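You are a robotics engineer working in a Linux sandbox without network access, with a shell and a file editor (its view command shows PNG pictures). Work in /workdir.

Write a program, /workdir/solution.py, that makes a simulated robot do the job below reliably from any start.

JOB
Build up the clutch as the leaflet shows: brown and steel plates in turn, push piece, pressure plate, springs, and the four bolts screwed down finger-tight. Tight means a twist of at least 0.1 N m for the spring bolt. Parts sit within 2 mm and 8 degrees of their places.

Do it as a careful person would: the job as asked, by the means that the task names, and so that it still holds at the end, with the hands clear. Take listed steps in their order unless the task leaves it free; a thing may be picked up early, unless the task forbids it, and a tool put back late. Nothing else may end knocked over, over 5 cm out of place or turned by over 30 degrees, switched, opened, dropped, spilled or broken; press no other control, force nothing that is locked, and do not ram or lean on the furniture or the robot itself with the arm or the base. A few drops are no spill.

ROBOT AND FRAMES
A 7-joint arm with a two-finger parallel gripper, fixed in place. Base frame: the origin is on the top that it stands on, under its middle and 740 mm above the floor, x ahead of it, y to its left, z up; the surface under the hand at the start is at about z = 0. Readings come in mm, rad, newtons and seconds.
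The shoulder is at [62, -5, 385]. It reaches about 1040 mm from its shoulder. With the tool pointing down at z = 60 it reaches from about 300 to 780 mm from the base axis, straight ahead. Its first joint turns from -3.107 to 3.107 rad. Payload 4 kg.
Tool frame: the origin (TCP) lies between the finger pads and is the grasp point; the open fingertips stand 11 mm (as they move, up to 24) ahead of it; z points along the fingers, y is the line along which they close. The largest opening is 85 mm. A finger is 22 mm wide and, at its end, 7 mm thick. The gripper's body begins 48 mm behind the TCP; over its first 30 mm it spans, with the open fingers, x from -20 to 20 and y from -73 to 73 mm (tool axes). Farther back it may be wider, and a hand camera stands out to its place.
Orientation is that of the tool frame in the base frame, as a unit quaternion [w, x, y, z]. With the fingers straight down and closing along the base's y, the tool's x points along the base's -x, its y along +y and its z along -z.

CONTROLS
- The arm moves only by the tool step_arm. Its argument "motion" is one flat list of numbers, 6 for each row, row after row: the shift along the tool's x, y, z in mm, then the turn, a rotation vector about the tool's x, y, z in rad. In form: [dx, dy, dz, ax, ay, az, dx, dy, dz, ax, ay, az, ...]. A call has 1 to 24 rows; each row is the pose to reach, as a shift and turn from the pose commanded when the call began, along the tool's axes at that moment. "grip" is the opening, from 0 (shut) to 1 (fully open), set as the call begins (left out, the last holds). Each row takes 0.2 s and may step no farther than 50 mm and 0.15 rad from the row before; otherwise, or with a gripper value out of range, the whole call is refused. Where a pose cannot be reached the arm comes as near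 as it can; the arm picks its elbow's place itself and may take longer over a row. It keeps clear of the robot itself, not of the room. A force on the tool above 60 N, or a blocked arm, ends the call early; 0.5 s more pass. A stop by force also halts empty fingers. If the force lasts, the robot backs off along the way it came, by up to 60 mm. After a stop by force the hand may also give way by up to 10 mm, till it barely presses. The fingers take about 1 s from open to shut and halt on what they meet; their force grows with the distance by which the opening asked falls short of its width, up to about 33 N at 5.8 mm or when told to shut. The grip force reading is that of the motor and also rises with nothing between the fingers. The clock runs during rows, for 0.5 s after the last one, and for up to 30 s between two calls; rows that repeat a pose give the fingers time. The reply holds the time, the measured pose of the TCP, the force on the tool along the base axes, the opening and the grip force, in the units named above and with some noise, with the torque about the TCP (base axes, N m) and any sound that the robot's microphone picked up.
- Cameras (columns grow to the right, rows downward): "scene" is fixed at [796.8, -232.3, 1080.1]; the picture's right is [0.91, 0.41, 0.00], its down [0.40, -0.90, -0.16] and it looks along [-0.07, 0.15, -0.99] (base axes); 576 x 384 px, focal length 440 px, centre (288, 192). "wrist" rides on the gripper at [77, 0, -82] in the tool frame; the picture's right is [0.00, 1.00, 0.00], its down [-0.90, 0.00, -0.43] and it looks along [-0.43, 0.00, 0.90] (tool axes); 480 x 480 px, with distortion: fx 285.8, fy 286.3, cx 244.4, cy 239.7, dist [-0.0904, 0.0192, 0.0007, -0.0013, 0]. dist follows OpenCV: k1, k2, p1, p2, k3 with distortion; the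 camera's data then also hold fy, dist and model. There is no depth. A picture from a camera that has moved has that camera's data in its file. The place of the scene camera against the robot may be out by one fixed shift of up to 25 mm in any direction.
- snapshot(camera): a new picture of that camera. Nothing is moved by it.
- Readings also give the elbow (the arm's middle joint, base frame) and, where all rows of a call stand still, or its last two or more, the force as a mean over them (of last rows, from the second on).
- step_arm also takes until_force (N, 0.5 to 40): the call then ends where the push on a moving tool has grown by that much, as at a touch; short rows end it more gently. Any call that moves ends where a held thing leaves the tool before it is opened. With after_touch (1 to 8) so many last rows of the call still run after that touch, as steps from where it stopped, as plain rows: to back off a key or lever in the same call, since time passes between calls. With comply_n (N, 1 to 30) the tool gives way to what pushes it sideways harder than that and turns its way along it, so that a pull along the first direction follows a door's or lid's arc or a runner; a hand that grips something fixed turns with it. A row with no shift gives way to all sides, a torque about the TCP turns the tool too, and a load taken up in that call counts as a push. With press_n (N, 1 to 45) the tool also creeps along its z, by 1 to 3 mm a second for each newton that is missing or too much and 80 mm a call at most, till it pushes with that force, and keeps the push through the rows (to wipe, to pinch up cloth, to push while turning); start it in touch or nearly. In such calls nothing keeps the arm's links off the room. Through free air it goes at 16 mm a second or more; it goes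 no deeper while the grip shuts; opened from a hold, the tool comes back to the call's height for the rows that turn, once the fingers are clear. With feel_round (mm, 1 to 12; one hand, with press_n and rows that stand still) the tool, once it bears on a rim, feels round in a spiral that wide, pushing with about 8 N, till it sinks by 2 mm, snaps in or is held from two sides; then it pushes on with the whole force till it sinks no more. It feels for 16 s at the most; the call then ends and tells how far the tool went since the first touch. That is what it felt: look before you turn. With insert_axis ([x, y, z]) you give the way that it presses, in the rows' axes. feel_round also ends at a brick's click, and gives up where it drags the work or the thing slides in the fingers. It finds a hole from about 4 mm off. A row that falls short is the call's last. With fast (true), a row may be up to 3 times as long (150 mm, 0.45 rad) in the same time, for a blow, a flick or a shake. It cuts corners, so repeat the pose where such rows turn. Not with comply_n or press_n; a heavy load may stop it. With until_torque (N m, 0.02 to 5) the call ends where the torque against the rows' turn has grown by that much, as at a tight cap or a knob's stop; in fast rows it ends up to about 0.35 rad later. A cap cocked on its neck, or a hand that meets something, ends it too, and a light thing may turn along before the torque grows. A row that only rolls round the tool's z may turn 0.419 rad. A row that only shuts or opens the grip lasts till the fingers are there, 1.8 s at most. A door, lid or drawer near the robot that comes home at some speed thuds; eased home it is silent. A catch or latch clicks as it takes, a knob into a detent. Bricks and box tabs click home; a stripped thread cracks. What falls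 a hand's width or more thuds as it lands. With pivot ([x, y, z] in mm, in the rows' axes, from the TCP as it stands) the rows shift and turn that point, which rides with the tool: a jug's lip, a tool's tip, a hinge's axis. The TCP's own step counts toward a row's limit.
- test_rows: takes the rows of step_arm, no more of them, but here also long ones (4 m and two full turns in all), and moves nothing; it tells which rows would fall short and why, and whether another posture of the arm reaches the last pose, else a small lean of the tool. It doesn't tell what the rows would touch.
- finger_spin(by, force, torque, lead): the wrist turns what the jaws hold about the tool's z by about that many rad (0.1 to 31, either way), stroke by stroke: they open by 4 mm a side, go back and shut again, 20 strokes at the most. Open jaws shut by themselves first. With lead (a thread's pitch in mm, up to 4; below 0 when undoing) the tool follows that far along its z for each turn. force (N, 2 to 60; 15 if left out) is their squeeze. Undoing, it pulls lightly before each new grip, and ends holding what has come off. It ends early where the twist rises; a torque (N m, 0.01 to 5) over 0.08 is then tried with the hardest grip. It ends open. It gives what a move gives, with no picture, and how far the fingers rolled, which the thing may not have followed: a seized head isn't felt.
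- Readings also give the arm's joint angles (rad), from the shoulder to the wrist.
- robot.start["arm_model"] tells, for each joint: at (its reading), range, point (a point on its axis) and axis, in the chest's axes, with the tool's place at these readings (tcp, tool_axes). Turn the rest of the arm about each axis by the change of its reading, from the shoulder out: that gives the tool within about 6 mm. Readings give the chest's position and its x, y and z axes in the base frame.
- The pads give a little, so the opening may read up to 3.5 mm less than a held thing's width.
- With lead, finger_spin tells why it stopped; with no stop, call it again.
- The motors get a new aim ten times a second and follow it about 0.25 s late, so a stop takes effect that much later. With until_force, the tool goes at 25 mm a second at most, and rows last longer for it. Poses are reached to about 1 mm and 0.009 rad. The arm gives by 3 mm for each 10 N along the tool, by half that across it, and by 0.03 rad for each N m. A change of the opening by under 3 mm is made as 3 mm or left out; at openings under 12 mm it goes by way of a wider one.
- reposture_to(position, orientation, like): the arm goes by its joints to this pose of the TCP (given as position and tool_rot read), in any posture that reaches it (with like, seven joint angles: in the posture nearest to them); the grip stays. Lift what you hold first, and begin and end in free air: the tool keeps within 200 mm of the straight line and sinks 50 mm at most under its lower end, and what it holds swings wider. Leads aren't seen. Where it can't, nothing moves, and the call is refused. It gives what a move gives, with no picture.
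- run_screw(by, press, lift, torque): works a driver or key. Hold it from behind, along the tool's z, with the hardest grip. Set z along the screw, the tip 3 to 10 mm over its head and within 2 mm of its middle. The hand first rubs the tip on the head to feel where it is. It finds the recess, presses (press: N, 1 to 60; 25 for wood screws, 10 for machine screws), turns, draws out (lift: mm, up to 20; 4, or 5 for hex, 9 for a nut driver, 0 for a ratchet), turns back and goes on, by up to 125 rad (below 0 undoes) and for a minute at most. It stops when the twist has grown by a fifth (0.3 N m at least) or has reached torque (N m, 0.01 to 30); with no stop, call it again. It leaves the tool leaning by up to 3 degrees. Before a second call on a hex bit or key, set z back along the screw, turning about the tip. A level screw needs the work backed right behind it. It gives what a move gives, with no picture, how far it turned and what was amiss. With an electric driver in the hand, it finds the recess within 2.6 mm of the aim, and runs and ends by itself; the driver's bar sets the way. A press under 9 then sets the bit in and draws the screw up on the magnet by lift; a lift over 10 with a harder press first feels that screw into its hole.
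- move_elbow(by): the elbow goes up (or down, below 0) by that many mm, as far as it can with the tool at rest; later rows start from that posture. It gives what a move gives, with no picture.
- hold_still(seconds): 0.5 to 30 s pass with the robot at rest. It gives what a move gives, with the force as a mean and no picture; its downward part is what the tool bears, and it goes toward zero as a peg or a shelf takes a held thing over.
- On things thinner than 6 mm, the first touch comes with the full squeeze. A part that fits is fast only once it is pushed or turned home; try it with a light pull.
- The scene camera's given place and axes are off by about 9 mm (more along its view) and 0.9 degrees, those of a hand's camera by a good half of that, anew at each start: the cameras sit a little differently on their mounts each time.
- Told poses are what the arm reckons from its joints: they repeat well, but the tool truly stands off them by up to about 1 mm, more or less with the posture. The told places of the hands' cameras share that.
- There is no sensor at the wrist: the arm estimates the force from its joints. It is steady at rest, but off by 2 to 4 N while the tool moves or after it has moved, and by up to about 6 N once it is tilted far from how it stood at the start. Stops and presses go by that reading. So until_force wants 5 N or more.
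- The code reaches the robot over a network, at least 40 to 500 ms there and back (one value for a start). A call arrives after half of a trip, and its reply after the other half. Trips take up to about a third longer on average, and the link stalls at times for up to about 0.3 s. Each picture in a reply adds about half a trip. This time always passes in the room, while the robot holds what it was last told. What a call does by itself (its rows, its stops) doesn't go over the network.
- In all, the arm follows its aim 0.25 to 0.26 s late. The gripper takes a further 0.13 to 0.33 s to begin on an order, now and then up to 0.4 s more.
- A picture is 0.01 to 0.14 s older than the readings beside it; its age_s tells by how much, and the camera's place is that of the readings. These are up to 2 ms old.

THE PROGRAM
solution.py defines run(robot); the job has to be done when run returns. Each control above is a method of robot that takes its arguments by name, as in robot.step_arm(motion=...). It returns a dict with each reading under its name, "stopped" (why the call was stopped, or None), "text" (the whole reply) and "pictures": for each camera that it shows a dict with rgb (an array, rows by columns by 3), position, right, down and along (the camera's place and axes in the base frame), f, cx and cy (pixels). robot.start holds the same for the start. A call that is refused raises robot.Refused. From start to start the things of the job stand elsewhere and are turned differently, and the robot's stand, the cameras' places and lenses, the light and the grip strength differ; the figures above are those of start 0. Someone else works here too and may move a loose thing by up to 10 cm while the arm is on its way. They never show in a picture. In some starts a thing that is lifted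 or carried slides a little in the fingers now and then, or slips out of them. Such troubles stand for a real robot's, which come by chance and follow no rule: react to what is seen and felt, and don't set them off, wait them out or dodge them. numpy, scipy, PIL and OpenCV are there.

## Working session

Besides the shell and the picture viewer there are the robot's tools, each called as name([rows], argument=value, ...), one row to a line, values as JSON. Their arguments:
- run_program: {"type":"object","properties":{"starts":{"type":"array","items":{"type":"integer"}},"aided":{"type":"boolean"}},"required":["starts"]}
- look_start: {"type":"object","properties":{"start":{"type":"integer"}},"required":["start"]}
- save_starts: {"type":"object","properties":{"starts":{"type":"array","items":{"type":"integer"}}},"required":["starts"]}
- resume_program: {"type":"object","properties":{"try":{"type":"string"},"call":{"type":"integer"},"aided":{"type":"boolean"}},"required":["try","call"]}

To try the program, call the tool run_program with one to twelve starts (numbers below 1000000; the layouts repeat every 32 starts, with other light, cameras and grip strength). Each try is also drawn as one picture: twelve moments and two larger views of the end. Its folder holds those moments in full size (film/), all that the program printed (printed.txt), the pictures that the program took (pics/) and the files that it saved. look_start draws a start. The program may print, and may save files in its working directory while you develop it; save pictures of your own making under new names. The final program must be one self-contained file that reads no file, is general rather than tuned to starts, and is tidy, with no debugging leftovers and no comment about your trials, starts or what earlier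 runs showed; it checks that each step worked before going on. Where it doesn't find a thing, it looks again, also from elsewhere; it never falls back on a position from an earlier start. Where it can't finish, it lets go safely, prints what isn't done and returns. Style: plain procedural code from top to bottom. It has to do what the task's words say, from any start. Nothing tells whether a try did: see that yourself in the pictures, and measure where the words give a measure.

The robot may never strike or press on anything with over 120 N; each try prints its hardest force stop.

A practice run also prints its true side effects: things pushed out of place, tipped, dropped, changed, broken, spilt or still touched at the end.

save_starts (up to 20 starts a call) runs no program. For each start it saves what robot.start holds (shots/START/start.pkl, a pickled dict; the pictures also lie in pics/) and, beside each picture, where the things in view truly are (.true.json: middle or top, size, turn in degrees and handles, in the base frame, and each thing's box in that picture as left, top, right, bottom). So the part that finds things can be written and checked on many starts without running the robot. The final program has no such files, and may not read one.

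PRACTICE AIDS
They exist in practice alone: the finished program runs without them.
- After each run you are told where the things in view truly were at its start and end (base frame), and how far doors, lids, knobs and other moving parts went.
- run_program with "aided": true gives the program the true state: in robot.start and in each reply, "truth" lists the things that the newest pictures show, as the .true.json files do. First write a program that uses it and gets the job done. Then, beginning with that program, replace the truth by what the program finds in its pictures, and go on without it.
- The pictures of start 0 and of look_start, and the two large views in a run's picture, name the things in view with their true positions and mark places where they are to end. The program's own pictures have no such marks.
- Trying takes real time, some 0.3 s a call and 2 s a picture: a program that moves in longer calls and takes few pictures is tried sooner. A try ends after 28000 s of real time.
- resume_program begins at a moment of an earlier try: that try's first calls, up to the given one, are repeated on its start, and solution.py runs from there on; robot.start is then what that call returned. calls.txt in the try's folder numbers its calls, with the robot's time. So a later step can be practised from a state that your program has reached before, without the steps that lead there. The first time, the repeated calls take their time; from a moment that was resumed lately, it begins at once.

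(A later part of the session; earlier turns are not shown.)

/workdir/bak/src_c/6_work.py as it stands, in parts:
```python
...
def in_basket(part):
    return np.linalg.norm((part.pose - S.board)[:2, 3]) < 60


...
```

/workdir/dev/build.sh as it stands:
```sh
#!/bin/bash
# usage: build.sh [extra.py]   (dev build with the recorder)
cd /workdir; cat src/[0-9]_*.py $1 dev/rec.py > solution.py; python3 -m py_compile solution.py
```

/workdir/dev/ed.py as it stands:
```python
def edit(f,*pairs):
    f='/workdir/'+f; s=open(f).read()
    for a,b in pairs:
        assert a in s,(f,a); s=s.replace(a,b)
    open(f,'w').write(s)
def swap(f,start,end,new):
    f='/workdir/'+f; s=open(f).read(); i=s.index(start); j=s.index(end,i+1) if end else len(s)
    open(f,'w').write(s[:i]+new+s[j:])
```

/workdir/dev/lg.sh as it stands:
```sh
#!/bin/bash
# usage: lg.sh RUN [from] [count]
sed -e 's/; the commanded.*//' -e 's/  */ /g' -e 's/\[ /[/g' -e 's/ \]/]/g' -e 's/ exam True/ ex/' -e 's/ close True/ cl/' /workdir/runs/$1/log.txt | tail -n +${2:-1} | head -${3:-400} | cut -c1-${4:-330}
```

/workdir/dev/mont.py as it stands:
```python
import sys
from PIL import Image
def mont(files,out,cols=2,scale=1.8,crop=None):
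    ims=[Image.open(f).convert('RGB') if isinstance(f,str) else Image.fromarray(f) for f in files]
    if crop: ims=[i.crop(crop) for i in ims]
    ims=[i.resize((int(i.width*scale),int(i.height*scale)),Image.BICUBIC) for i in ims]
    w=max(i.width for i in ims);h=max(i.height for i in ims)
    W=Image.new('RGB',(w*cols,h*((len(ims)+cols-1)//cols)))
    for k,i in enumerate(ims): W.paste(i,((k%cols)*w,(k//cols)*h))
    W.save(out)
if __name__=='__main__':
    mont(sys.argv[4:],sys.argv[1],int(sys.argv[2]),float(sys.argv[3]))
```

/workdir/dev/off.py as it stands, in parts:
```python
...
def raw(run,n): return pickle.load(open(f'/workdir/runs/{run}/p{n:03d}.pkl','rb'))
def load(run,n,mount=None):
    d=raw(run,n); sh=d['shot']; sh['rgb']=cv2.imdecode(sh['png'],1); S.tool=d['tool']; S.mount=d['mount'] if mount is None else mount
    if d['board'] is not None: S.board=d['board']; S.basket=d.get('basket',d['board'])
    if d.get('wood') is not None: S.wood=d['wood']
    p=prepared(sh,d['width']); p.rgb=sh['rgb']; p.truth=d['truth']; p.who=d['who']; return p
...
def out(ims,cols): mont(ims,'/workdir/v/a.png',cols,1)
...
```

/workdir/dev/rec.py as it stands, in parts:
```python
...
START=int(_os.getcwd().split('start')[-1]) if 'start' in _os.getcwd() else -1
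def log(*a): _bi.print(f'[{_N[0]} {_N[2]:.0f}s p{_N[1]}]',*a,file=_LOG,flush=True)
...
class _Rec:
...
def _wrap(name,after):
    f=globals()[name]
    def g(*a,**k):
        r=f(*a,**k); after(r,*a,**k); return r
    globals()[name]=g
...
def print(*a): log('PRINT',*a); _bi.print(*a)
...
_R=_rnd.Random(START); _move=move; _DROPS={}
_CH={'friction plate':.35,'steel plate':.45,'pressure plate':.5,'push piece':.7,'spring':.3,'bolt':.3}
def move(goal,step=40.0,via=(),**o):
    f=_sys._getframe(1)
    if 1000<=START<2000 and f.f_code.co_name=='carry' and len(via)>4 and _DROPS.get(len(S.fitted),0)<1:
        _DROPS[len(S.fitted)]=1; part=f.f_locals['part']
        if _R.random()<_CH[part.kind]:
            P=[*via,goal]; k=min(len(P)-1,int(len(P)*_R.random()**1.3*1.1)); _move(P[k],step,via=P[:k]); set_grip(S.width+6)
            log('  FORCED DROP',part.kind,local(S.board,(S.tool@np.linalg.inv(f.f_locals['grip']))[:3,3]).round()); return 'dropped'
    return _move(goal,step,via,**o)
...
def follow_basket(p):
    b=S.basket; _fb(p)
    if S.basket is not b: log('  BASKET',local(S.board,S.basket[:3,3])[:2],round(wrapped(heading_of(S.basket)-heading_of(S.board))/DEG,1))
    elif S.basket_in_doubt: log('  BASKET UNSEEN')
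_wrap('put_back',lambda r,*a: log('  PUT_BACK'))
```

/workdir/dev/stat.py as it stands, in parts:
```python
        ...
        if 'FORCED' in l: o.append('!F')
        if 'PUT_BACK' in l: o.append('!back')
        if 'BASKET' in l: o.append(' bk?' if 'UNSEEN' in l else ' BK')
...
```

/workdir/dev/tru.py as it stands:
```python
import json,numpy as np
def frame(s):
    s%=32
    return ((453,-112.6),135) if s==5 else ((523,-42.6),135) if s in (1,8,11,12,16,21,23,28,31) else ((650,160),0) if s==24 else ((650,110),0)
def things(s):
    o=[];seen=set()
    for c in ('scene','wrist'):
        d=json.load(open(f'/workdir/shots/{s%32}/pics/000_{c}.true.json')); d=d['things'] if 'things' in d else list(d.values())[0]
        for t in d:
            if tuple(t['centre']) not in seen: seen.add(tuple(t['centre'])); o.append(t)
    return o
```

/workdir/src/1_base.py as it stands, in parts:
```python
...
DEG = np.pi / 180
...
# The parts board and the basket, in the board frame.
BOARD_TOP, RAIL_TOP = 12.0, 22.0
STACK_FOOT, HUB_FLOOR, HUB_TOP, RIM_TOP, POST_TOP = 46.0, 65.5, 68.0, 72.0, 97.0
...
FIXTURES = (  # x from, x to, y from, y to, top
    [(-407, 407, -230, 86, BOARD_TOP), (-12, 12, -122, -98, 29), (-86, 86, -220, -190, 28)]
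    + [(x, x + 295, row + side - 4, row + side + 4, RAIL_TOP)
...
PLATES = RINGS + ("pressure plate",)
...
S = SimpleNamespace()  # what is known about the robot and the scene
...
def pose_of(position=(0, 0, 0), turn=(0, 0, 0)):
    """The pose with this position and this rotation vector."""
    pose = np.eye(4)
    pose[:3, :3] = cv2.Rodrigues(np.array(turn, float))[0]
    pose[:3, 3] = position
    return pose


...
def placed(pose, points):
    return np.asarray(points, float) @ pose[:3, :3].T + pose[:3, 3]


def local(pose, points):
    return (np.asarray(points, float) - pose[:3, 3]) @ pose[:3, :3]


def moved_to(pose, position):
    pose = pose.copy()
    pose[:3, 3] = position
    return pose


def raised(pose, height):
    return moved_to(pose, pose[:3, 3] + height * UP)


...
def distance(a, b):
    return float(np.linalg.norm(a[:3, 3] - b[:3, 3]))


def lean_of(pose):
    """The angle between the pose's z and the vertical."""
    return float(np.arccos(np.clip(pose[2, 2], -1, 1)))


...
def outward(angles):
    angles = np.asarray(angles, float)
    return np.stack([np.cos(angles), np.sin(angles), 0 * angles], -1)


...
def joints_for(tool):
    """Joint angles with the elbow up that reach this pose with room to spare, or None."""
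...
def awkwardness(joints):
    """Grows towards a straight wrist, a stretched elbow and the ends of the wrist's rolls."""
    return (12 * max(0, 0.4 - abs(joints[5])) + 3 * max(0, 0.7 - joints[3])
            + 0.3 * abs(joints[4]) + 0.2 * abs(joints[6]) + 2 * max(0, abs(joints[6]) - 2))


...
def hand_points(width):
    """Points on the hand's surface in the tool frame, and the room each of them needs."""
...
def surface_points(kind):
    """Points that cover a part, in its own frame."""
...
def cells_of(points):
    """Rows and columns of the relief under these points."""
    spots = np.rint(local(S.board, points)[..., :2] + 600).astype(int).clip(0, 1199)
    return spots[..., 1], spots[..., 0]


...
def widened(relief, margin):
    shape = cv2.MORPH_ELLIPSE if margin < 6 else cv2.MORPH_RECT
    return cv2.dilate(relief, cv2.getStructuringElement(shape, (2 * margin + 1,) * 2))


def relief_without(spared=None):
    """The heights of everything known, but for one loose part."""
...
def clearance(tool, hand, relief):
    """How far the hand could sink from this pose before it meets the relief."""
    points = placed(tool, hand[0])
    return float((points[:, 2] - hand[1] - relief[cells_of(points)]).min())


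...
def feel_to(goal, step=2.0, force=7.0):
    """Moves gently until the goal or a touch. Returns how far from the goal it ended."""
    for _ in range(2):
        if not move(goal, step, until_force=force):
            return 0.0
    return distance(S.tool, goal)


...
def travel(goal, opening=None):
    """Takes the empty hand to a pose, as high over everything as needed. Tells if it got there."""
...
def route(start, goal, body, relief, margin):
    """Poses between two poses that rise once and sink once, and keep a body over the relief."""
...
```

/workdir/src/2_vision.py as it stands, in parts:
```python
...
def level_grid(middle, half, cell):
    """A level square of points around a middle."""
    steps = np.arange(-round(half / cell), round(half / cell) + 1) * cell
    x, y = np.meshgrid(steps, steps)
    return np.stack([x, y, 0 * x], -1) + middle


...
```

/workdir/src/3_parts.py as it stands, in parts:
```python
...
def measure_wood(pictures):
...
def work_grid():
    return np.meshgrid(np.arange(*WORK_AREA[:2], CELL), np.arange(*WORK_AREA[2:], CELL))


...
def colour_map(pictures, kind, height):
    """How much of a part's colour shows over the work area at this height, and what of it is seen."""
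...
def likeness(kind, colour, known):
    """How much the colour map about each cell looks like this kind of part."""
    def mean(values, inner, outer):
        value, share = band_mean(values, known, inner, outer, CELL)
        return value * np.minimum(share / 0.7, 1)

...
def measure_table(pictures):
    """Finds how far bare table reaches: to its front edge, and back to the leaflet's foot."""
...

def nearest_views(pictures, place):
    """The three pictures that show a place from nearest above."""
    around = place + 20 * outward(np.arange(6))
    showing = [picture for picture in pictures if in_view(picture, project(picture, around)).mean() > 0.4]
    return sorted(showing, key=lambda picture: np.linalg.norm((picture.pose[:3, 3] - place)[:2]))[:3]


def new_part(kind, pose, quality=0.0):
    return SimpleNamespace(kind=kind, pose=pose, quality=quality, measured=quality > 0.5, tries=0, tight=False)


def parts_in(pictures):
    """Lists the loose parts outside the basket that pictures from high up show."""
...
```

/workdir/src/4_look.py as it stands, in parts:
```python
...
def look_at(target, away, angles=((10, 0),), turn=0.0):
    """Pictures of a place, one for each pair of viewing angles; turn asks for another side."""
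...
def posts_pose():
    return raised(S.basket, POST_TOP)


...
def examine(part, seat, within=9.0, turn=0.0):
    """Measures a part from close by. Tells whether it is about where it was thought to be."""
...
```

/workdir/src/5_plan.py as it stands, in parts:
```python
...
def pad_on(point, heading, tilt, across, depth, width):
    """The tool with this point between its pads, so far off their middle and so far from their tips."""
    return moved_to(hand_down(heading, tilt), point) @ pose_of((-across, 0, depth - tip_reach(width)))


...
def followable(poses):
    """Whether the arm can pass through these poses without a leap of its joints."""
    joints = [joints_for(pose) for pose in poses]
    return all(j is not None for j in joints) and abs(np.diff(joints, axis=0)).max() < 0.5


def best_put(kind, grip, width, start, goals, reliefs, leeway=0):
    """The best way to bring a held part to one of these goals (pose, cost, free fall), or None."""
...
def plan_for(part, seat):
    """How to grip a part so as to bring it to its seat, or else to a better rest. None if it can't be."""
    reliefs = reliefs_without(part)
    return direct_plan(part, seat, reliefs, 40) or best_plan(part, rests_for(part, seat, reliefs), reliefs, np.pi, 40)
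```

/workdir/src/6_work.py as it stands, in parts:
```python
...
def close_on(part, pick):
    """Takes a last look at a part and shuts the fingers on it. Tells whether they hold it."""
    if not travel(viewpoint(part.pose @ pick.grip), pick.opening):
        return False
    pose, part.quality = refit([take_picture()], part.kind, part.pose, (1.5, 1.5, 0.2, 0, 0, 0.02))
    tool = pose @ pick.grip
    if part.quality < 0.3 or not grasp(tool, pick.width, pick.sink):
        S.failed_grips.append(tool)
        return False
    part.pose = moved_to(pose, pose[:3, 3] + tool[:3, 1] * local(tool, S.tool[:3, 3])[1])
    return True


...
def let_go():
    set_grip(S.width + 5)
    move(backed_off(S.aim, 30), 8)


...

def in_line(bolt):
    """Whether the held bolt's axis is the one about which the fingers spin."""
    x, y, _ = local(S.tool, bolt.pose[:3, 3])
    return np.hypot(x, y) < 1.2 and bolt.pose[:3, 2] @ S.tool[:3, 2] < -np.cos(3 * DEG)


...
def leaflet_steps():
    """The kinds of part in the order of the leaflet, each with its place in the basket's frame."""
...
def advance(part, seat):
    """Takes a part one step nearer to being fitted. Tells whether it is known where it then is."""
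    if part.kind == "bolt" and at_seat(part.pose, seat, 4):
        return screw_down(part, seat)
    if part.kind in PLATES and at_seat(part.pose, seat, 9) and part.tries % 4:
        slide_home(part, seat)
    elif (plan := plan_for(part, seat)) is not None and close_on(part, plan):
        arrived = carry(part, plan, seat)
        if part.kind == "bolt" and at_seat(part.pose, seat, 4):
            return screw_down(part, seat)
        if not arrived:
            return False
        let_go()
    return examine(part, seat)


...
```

View /workdir/v/a.png

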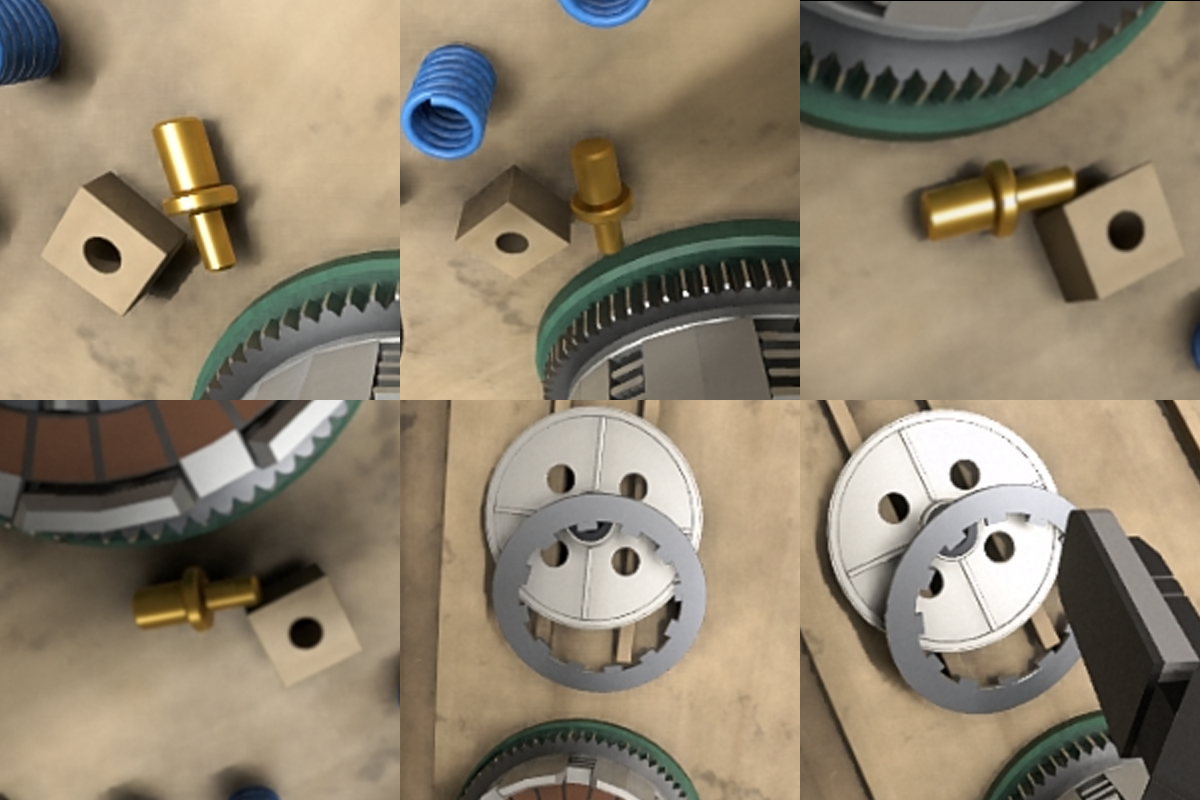

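```bash
cd /workdir; export OMP_NUM_THREADS=1; cat >> dev/off.py <<'E'
def survey_before(run,pn):
    "the pictures of the survey that ended before picture number pn"
    ns=[]; n=pn-1
    while 'survey' in raw(run,n)['who']: ns.append(n); n-=1
    return [load(run,k) for k in sorted(ns)]
def setup(run,fitted=0):
    n=0
    while 'survey' not in raw(run,n)['who']: n+=1
    while 'survey' in raw(run,n)['who']: n+=1
    P=survey_before(run,n); S.leaflet_foot=95.; S.table_edge=-290; measure_wood(P); measure_table(P)
    S.fitted=[new_part(k,S.basket@pose_of(pl),1) for k,pl in leaflet_steps()[:fitted]]
    return (lambda k,pl:(k,S.basket@pose_of(pl)))(*leaflet_steps()[fitted])
def show_parts(): print(' '.join(f"{p.kind[:2]}({local(S.board,p.pose[:3,3])[0]:.0f},{local(S.board,p.pose[:3,3])[1]:.0f},{p.pose[2,3]:.0f} L{lean_of(p.pose)/DEG:.0f} q{p.quality:.2f})" for p in S.parts))
E
cat > /tmp/a.py <<'E'
exec(open('/workdir/dev/off.py').read())
r='022_start1027'; setup(r,5); P=survey_before(r,103); parts_in(P); show_parts()
x,y=work_grid(); ims=[]
for h in (24,34):
    c,k=colour_map(P,'steel plate',h); s=likeness('steel plate',c,k&(np.hypot(x,y)>78)); print(s.max())
    for m in (c*k+.3*~k,s): ims.append(cv2.resize(np.dstack([(m.clip(0,1)*255).astype(np.uint8)]*3)[90:200,260:380],None,fx=2,fy=2))
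out(ims,4)
E
python3 /tmp/a.py
```

```text
pr(180,8,22 L0 q0.68) fr(-330,8,24 L0 q0.90) sp(75,-152,25 L0 q0.92) sp(25,-152,25 L0 q0.90) sp(-25,-152,25 L0 q0.88) sp(-75,-152,25 L0 q0.87) pu(-0,-110,29 L0 q0.70) bo(-97,-246,15 L4 q0.82) bo(46,-248,15 L0 q0.80) bo(20,-204,29 L7 q0.75) bo(-172,-238,15 L0 q0.74)
0.68285125
0.6420529
```

View /workdir/v/a.png

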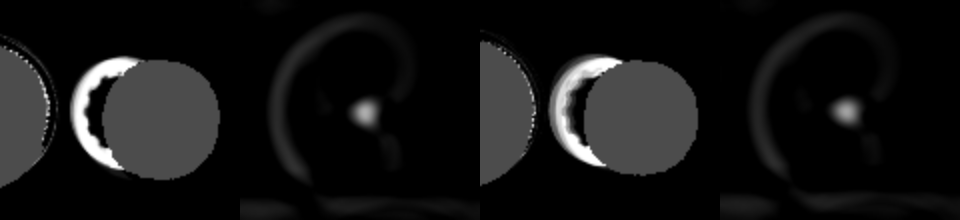

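```bash
cd /workdir; dev/lg.sh 022_start16 1 400 150 | sed -n '/DONE 14/,$p' | grep -v "cl w" | sed 's/^\[[0-9]* [0-9]*s //'; echo;  dev/lg.sh 022_start2 1 400 150 | sed -n '/DONE 15/,$p' | grep -v "cl w"| sed 's/^\[[0-9]* [0-9]*s //'; echo; dev/lg.sh 022_start1035 1 400 150 | sed -n '/DONE 14/,$p' | grep -v "cl w\|SURVEY"| sed 's/^\[[0-9]* [0-9]*s //'
```

```text
p117] DONE 14 bolt
p120] ex bolt [87.5 -241.6 10.8] L115 y-20 q0.68 |err [37.4 -45.3 -1.8] L0 y-13
p120] plan rest 5.1+7.3 w20.6/28.6 tilt 12->40 to [62. -106. 21.2] L63
p124] ex bolt [62.9 -105.6 21.7] L63 y20 q0.54 |err [54.7 121.1 -76.7] L0 y8
p125] plan direct 5.6+1.2 w20.6/28.6 tilt 12->51 to [-18. -18. 106.3] L0
p126] lower True 0.2
p126] SCREWED True False [-18. -18. 99.61]
p127] SCREWED True True [-18. -18. 99.32]
p127] DONE 15 bolt
p130] ex bolt [-127.3 -206.4 23.5] L180 y-24 q0.56 |err [-1.1 0.5 0.1] L180 y9
p130] plan rest 5.0+12.6 w20.6/28.6 tilt 36->29 to [62. -106. 23.1] L115
p134] ex bolt [64.6 -107.4 22.2] L115 y8 q0.57 |err [-0.1 0.4 -0.3] L115 y-24
p135] plan rest 4.4+12.0 w20.6/28.6 tilt 12->12 to [148. -76. 23.1] L115
p139] ex bolt [148.4 -76.7 23.2] L115 y12 q0.66 |err [-0.1 0.8 0.6] L115 y-21
p140] plan rest 4.5+4.9 w20.6/28.6 tilt 24->28 to [62. -106. 21.2] L63
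p144] ex bolt [61.7 -106.4 21.2] L63 y15 q0.60 |err [-0. 0.3 -0.2] L61 y21
p145] plan direct 4.8+1.7 w20.6/28.6 tilt 0->63 to [-18. 18. 106.3] L0
p146] lower True 0.3
p146] SCREWED True True [-18. 18. 97.7]
p147] DONE 16 bolt
p150] ex bolt [147.2 -245.7 14.6] L0 y-10 q0.70 |err [-0.7 1.1 -0.9] L0 y-3
p150] plan direct 0.1+0.1 w13/21 tilt 0->0 to [18. -18. 106.3] L0
p151] lower True -0.1
p151] SCREWED True True [17.66 -17.49 99.55]
p152] BASKET UNSEEN
p152] DONE 17 bolt
p152] PRINT The clutch is built up and its four bolts are finger-tight.
p152] cpu 88 MB 370

p127] DONE 15 bolt
p130] ex bolt [115.3 -245.8 10.8] L113 y-23 q0.55 |err [-1.1 -0.4 0.1] L115 y-4
p130] plan rest 6.2+12.7 w6/14 tilt 12->10 to [52. -144. 23.1] L115
p134] ex bolt [51.8 -143.4 22.7] L115 y-28 q0.69 |err [-1.1 0.3 0.1] L115 y-1
p135] plan rest 5.1+6.4 w20.6/28.6 tilt 12->40 to [52. -144. 21.2] L63
p139] ex bolt [52.6 -145.3 20.9] L66 y25 q0.64 |err [-0.3 -0.6 -0.3] L62 y6
p140] plan direct 6.2+2.0 w20.6/28.6 tilt 12->54 to [-18. 18. 106.3] L0
p141] lower True -0.2
p141] SCREWED True True [-18. 18. 98.59]
p142] DONE 16 bolt
p145] ex bolt [-155.8 -248.9 15.5] L0 y8 q0.70 |err [-138.5 -230.5 -84.] L0 y-21
p145] plan direct 0.1+0.1 w13/21 tilt 0->0 to [18. -18. 106.3] L0
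p146] lower True 1.3
p146] SCREWED True True [18.13 -18.04 101.52]
p147] DONE 17 bolt
p147] PRINT The clutch is built up and its four bolts are finger-tight.
p147] cpu 88 MB 386

p186] DONE 14 bolt
p189] ex bolt [-59.6 -205.4 29.4] L0 y4 q0.68 |err [-0. 0.8 0.4] L0 y4
p189] plan direct 0.1+0.1 w13/21 tilt 0->0 to [-18. -18. 106.3] L0
p190] FORCED DROP bolt [-17. -18. 127.]
p190] CARRY FAILED bolt [-17.3 -17.9 127.1] L0 y-4 q0.72 |err [50.5 0.3 28.1] L0 y23
p190] SCREWED True False [-18. -18. 98.]
p191] SCREWED True True [-18. -18. 99.]
p191] DONE 15 bolt
p194] exam False bolt [0. 0. 99.3] L0 y-0 q0.38 |err [-25.4 -0.2 0.3] L0 y-19
p197] ex bolt [126.2 -239. 15.] L0 y-19 q0.66 |err [50.5 174. -10.] L115 y-27
p197] plan direct 0.1+0.1 w13/21 tilt 0->0 to [-18. 18. 106.3] L0
p198] FORCED DROP bolt [-9. 2. 136.]
p198] CARRY FAILED bolt [-8.6 2.2 136.4] L0 y-30 q0.83 |err [-20.9 -7.8 37.4] L0 y11
p210] ex bolt [-9.1 2.5 104.6] L0 y-29 q0.66 |err [-20.8 -8.4 5.6] L0 y12
p210] plan direct 0.5+0.0 w13/21 tilt 0->0 to [-18. 18. 106.3] L0
p211] lower True 0.8
p211] SCREWED True True [-18. 18. 98.4]
p212] DONE 16 bolt
p215] ex bolt [37. -79.6 23.4] L115 y15 q0.56 |err [1.2 0.1 1.3] L115 y7
p215] plan rest 5.6+12.2 w20.6/27.6 tilt 0->0 to [64. -106. 23.1] L115
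p219] ex bolt [64. -105.7 21.7] L111 y23 q0.52 |err [-0.1 0.6 -0.5] L115 y20
p220] plan rest 5.4+5.1 w20.6/28.6 tilt 12->36 to [64. -106. 21.2] L63
p224] ex bolt [63.7 -108. 21.8] L63 y6 q0.59 |err [0.7 -0.5 0.9] L62 y17
p225] plan direct 5.2+1.5 w20.6/28.6 tilt 0->63 to [18. -18. 106.3] L0
p226] lower True 0.4
p226] SCREWED True True [18. -18. 100.8]
p227] DONE 17 bolt
p227] PRINT The clutch is built up and its four bolts are finger-tight.
p227] cpu 234 MB 367
```

```bash
cd /workdir; export OMP_NUM_THREADS=1; python3 - <<'E'
exec(open('/workdir/dev/ed.py').read())
edit('src/3_parts.py',
('''def nearest_views(pictures, place):
    """The three pictures that show a place from nearest above."""
    around = place + 20 * outward(np.arange(6))
''','''def nearest_views(pictures, kind, place):
    """The three pictures that show a part's place from nearest above."""
    around = place + (47 if kind in PLATES else 20) * outward(np.arange(0, 6, 0.5))
'''),
('nearest_views(pictures, place)','nearest_views(pictures, kind, place)'),
('''    return SimpleNamespace(kind=kind, pose=pose, quality=quality, measured=quality > 0.5, tries=0, tight=False)''',
'''    return SimpleNamespace(kind=kind, pose=pose, quality=quality, measured=quality > 0.5,
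                           tries=0, misgrips=0, tight=False)'''))
s=open('/workdir/src/5_plan.py').read().rstrip('\n')+'''


def shifts_to_clear(part, relief):
    """Level shifts that slide a part away from its neighbours, the best first."""
    points, ranked = placed(part.pose, surface_points(part.kind)[::3]), []
    for shift in np.vstack([length * outward(np.arange(16) * np.pi / 8) for length in (20, 40)]):
        swept, end = points + np.linspace(0.2, 1, 5)[:, None, None] * shift, part.pose[:3, 3] + shift
        rubbing = max(1, (relief[cells_of(swept)] - swept[..., 2]).max())
        crowding = (relief[cells_of(level_grid(end, 32, 2))] > end[2] - 2).mean()
        overhang = max(0, BOARD_FRONT + 15 - local(S.board, end)[1])
        ranked.append((rubbing + 20 * crowding + 0.2 * overhang, shift))
    return [shift for _, shift in sorted(ranked, key=lambda option: option[0])]


def drag_for(part):
    """Where the shut fingertips can press on a hemmed-in part, and the shift that frees it; or None."""
    relief, points = relief_without(part), placed(part.pose, surface_points(part.kind))
    tops, walls = points[points[:, 2] > points[:, 2].max() - 1], widened(relief, 1)
    presses = []
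    for top, heading, tilt, aside in product(tops[::len(tops) // 5 + 1], np.arange(12) * 30 * DEG, (0, 0.3, 0.6), (0, -4, 4)):
        tool = pad_on(top, heading, tilt, -9 if tilt else -4, 0, 0) @ pose_of((0, aside, 0))
        if (joints := joints_for(tool)) is not None:
            presses.append((awkwardness(joints) + 4 * tilt + 0.3 * abs(aside) + distance(pose_of(top), part.pose) / 10, tool))
    presses.sort(key=lambda press: press[0])
    for shift, (_, tool) in product(shifts_to_clear(part, relief)[:8], presses):
        way = [moved_to(tool, tool[:3, 3] + share * shift) for share in (0, 0.3, 0.6, 1)]
        if all(clearance(pose, hand_points(0), walls) > 2.5 for pose in way) and followable(way):
            return tool, shift
    return None
'''
open('/workdir/src/5_plan.py','w').write(s)
edit('src/1_base.py',('BOARD_TOP, RAIL_TOP = 12.0, 22.0','BOARD_FRONT, BOARD_TOP, RAIL_TOP = -230.0, 12.0, 22.0'),('(-407, 407, -230, 86, BOARD_TOP)','(-407, 407, BOARD_FRONT, 86, BOARD_TOP)'))
edit('src/6_work.py',
('''def in_line(bolt):''','''def drag_clear(part):
    """Presses the shut fingertips on a part that cannot be gripped where it lies, and slides it clear."""
    tool, shift = drag_for(part) or (None, None)
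    if tool is None or not travel(raised(tool, 30), 0):
        return
    feel_to(raised(tool, -3), 1.5)
    pressing = raised(S.tool, -2)
    move(moved_to(pressing, pressing[:3, 3] + shift), 3, via=[pressing])
    move(raised(S.aim, 40), 10)
    part.pose, part.misgrips = moved_to(part.pose, part.pose[:3, 3] + 0.7 * shift), 0


def in_line(bolt):'''),
('''        S.failed_grips.append(tool)
        return False''','''        S.failed_grips.append(tool)
        part.misgrips += 1
        return False'''),
('''    elif (plan := plan_for(part, seat)) is not None and close_on(part, plan):
''','''    elif part.misgrips > 2 or (plan := plan_for(part, seat)) is None:
        drag_clear(part)
        return examine(part, seat, 20)
    elif close_on(part, plan):
'''),
('''        if S.basket_in_doubt:
            follow_basket(look_at(posts_pose()[:3, 3], 165, ((15, 0),)))
''','''        if S.basket_in_doubt and not in_basket(part):
            follow_basket(look_at(posts_pose()[:3, 3], 165, ((15, 0),)))
'''))
edit('dev/rec.py',("_wrap('put_back',","_wrap('drag_for',lambda r,p: log('  DRAG',r and ((r[1]@S.board[:3,:3]).round(),round(180-lean_of(r[0])/DEG))))\n_wrap('put_back',"))
edit('dev/stat.py',("        if 'PUT_BACK' in l","        if ' DRAG' in l: o.append('!drag'+'?'*('None' in l))\n        if 'PUT_BACK' in l"))
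E
tail -c 200 src/6_work.py | od -c | tail -3; for f in src/*.py; do tail -c 3 $f | od -c | head -1; done
cat > /tmp/a.py <<'E'
exec(open('/workdir/dev/off.py').read())
for r,nf,pn in(('022_start1027',5,103),('022_start1032',7,124),('022_start1034',7,159)):
    kind,seat=setup(r,nf); P=survey_before(r,pn); parts_in(P); show_parts()
    part=[p for p in S.parts if p.kind==kind][0]; t0=time.time(); pl=plan_for(part,seat); print('plan',pl and pl.total,time.time()-t0)
    t0=time.time(); d=drag_for(part); print(d and (local(S.board,d[0][:3,3]),180-lean_of(d[0])/DEG,d[1]@S.board[:3,:3]),time.time()-t0)
    if d: part.pose=moved_to(part.pose,part.pose[:3,3]+.6*d[1]); pl=plan_for(part,seat); print('then',pl and (pl.total,pl.width,lean_of(pl.put.pose)/DEG,local(S.board,pl.put.pose[:3,3])))
E
python3 /tmp/a.py
```

```text
0000260   m   o   v   e   (   r   a   i   s   e   d   (   S   .   a   i
0000300   m   ,       8   0   )   )  \n
0000310
0000000  \n  \n  \n
0000000  \n  \n  \n
0000000  \n  \n  \n
0000000  \n  \n  \n
0000000   n   e  \n
0000000   )   )  \n
pr(180,8,22 L0 q0.68) fr(-330,8,24 L0 q0.90) st(141,0,33 L21 q0.93) sp(75,-152,25 L0 q0.92) sp(25,-152,25 L0 q0.90) sp(-25,-152,25 L0 q0.88) sp(-75,-152,25 L0 q0.87) pu(-0,-110,29 L0 q0.70) bo(-97,-246,15 L4 q0.82) bo(46,-248,15 L0 q0.80) bo(20,-204,29 L7 q0.75) bo(-172,-238,15 L0 q0.74)
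plan 5.730875310292605 0.3004465103149414
(array([186.95,  17.25,  78.43]), 17.188733853924703, array([-15.31, -36.95,   0.  ])) 0.05451488494873047
then (np.float64(5.0842306371928085), 15.5, 0.0, array([ 0.  ,  0.  , 88.29]))
pr(180,8,21 L0 q0.81) sp(-25,-152,24 L0 q0.89) sp(-75,-152,25 L0 q0.86) sp(75,-152,25 L0 q0.84) sp(25,-152,24 L0 q0.82) pu(-26,-100,21 L102 q0.72) bo(-130,-249,15 L0 q0.81) bo(145,-238,13 L0 q0.81) bo(-6,-242,14 L0 q0.79) bo(-217,-249,15 L0 q0.78)
plan None 1.6014490127563477
(array([ -31.67, -103.19,   53.87]), 0.0, array([-40.  ,  -0.02,   0.  ])) 0.05957436561584473
then (np.float64(16.840444178633135), 18, 102.0, array([-100.  ,  -68.  ,   21.56]))
pr(180,8,22 L0 q0.77) sp(-42,-162,26 L0 q0.75) sp(-75,-152,25 L0 q0.73) sp(25,-152,26 L0 q0.70) sp(83,-114,25 L0 q0.67) pu(-21,-90,20 L94 q0.62) bo(-7,-246,15 L0 q0.81) bo(-43,-239,15 L0 q0.77) bo(-107,-241,15 L0 q0.76) bo(113,-210,22 L113 q0.71)
plan None 1.8710949420928955
(array([-20.4 , -90.  ,  53.31]), 0.0, array([-36.97, -15.27,   0.  ])) 0.06875920295715332
then (np.float64(5.310886544554006), 11.7, 8.537736462515939e-07, array([-182.,  -64.,   28.]))
```

```bash
cd /workdir; export OMP_NUM_THREADS=1; printf '\n\n' >> src/5_plan.py; python3 - <<'E'
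exec(open('/workdir/dev/ed.py').read())
edit('dev/rec.py',("_CH={'friction plate':.35,'steel plate':.45,'pressure plate':.5,'push piece':.7,'spring':.3,'bolt':.3}","_CH={'friction plate':.12,'steel plate':.15,'pressure plate':.7,'push piece':.9,'spring':.45,'bolt':.3}"),
("        if _R.random()<_CH[part.kind]:\n","""        if START%3==0 and len(S.fitted)<2:
            x,y=work_grid(); G=placed(S.board,np.dstack([x,y,0*x])); H=f.f_locals['reliefs'][0][cells_of(G)]; grip=f.f_locals['grip']
            flat=((abs(H-S.board[2,3])<1)&(y>-235)&(abs(x)<470)).astype(np.uint8); flat[0]=flat[-1]=0; flat[:,0]=flat[:,-1]=0
            G=placed(S.board,np.array([(a,152,1.5) for a in range(-330,331,30)],float))
            G=[g for g in G if f.f_locals['reliefs'][0][cells_of(level_grid(g,63,3))].max()<g[2] and 400<np.hypot(*g[:2])<800]
            put=G and best_put(part.kind,grip,S.width,S.aim,[(moved_to(S.board,g),np.linalg.norm(g-part.pose[:3,3])/100,12) for g in G],f.f_locals['reliefs'])
            if put:
                _move(put.route[-1],30,via=put.route[:-1]); feel_to(put.pose@grip); let_go(); log('  FORCED FLOOR',local(S.board,put.pose[:3,3])); return 'dropped'
        elif _R.random()<_CH[part.kind]:
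"""))
E
dev/build.sh
```

```text
(no output)
```

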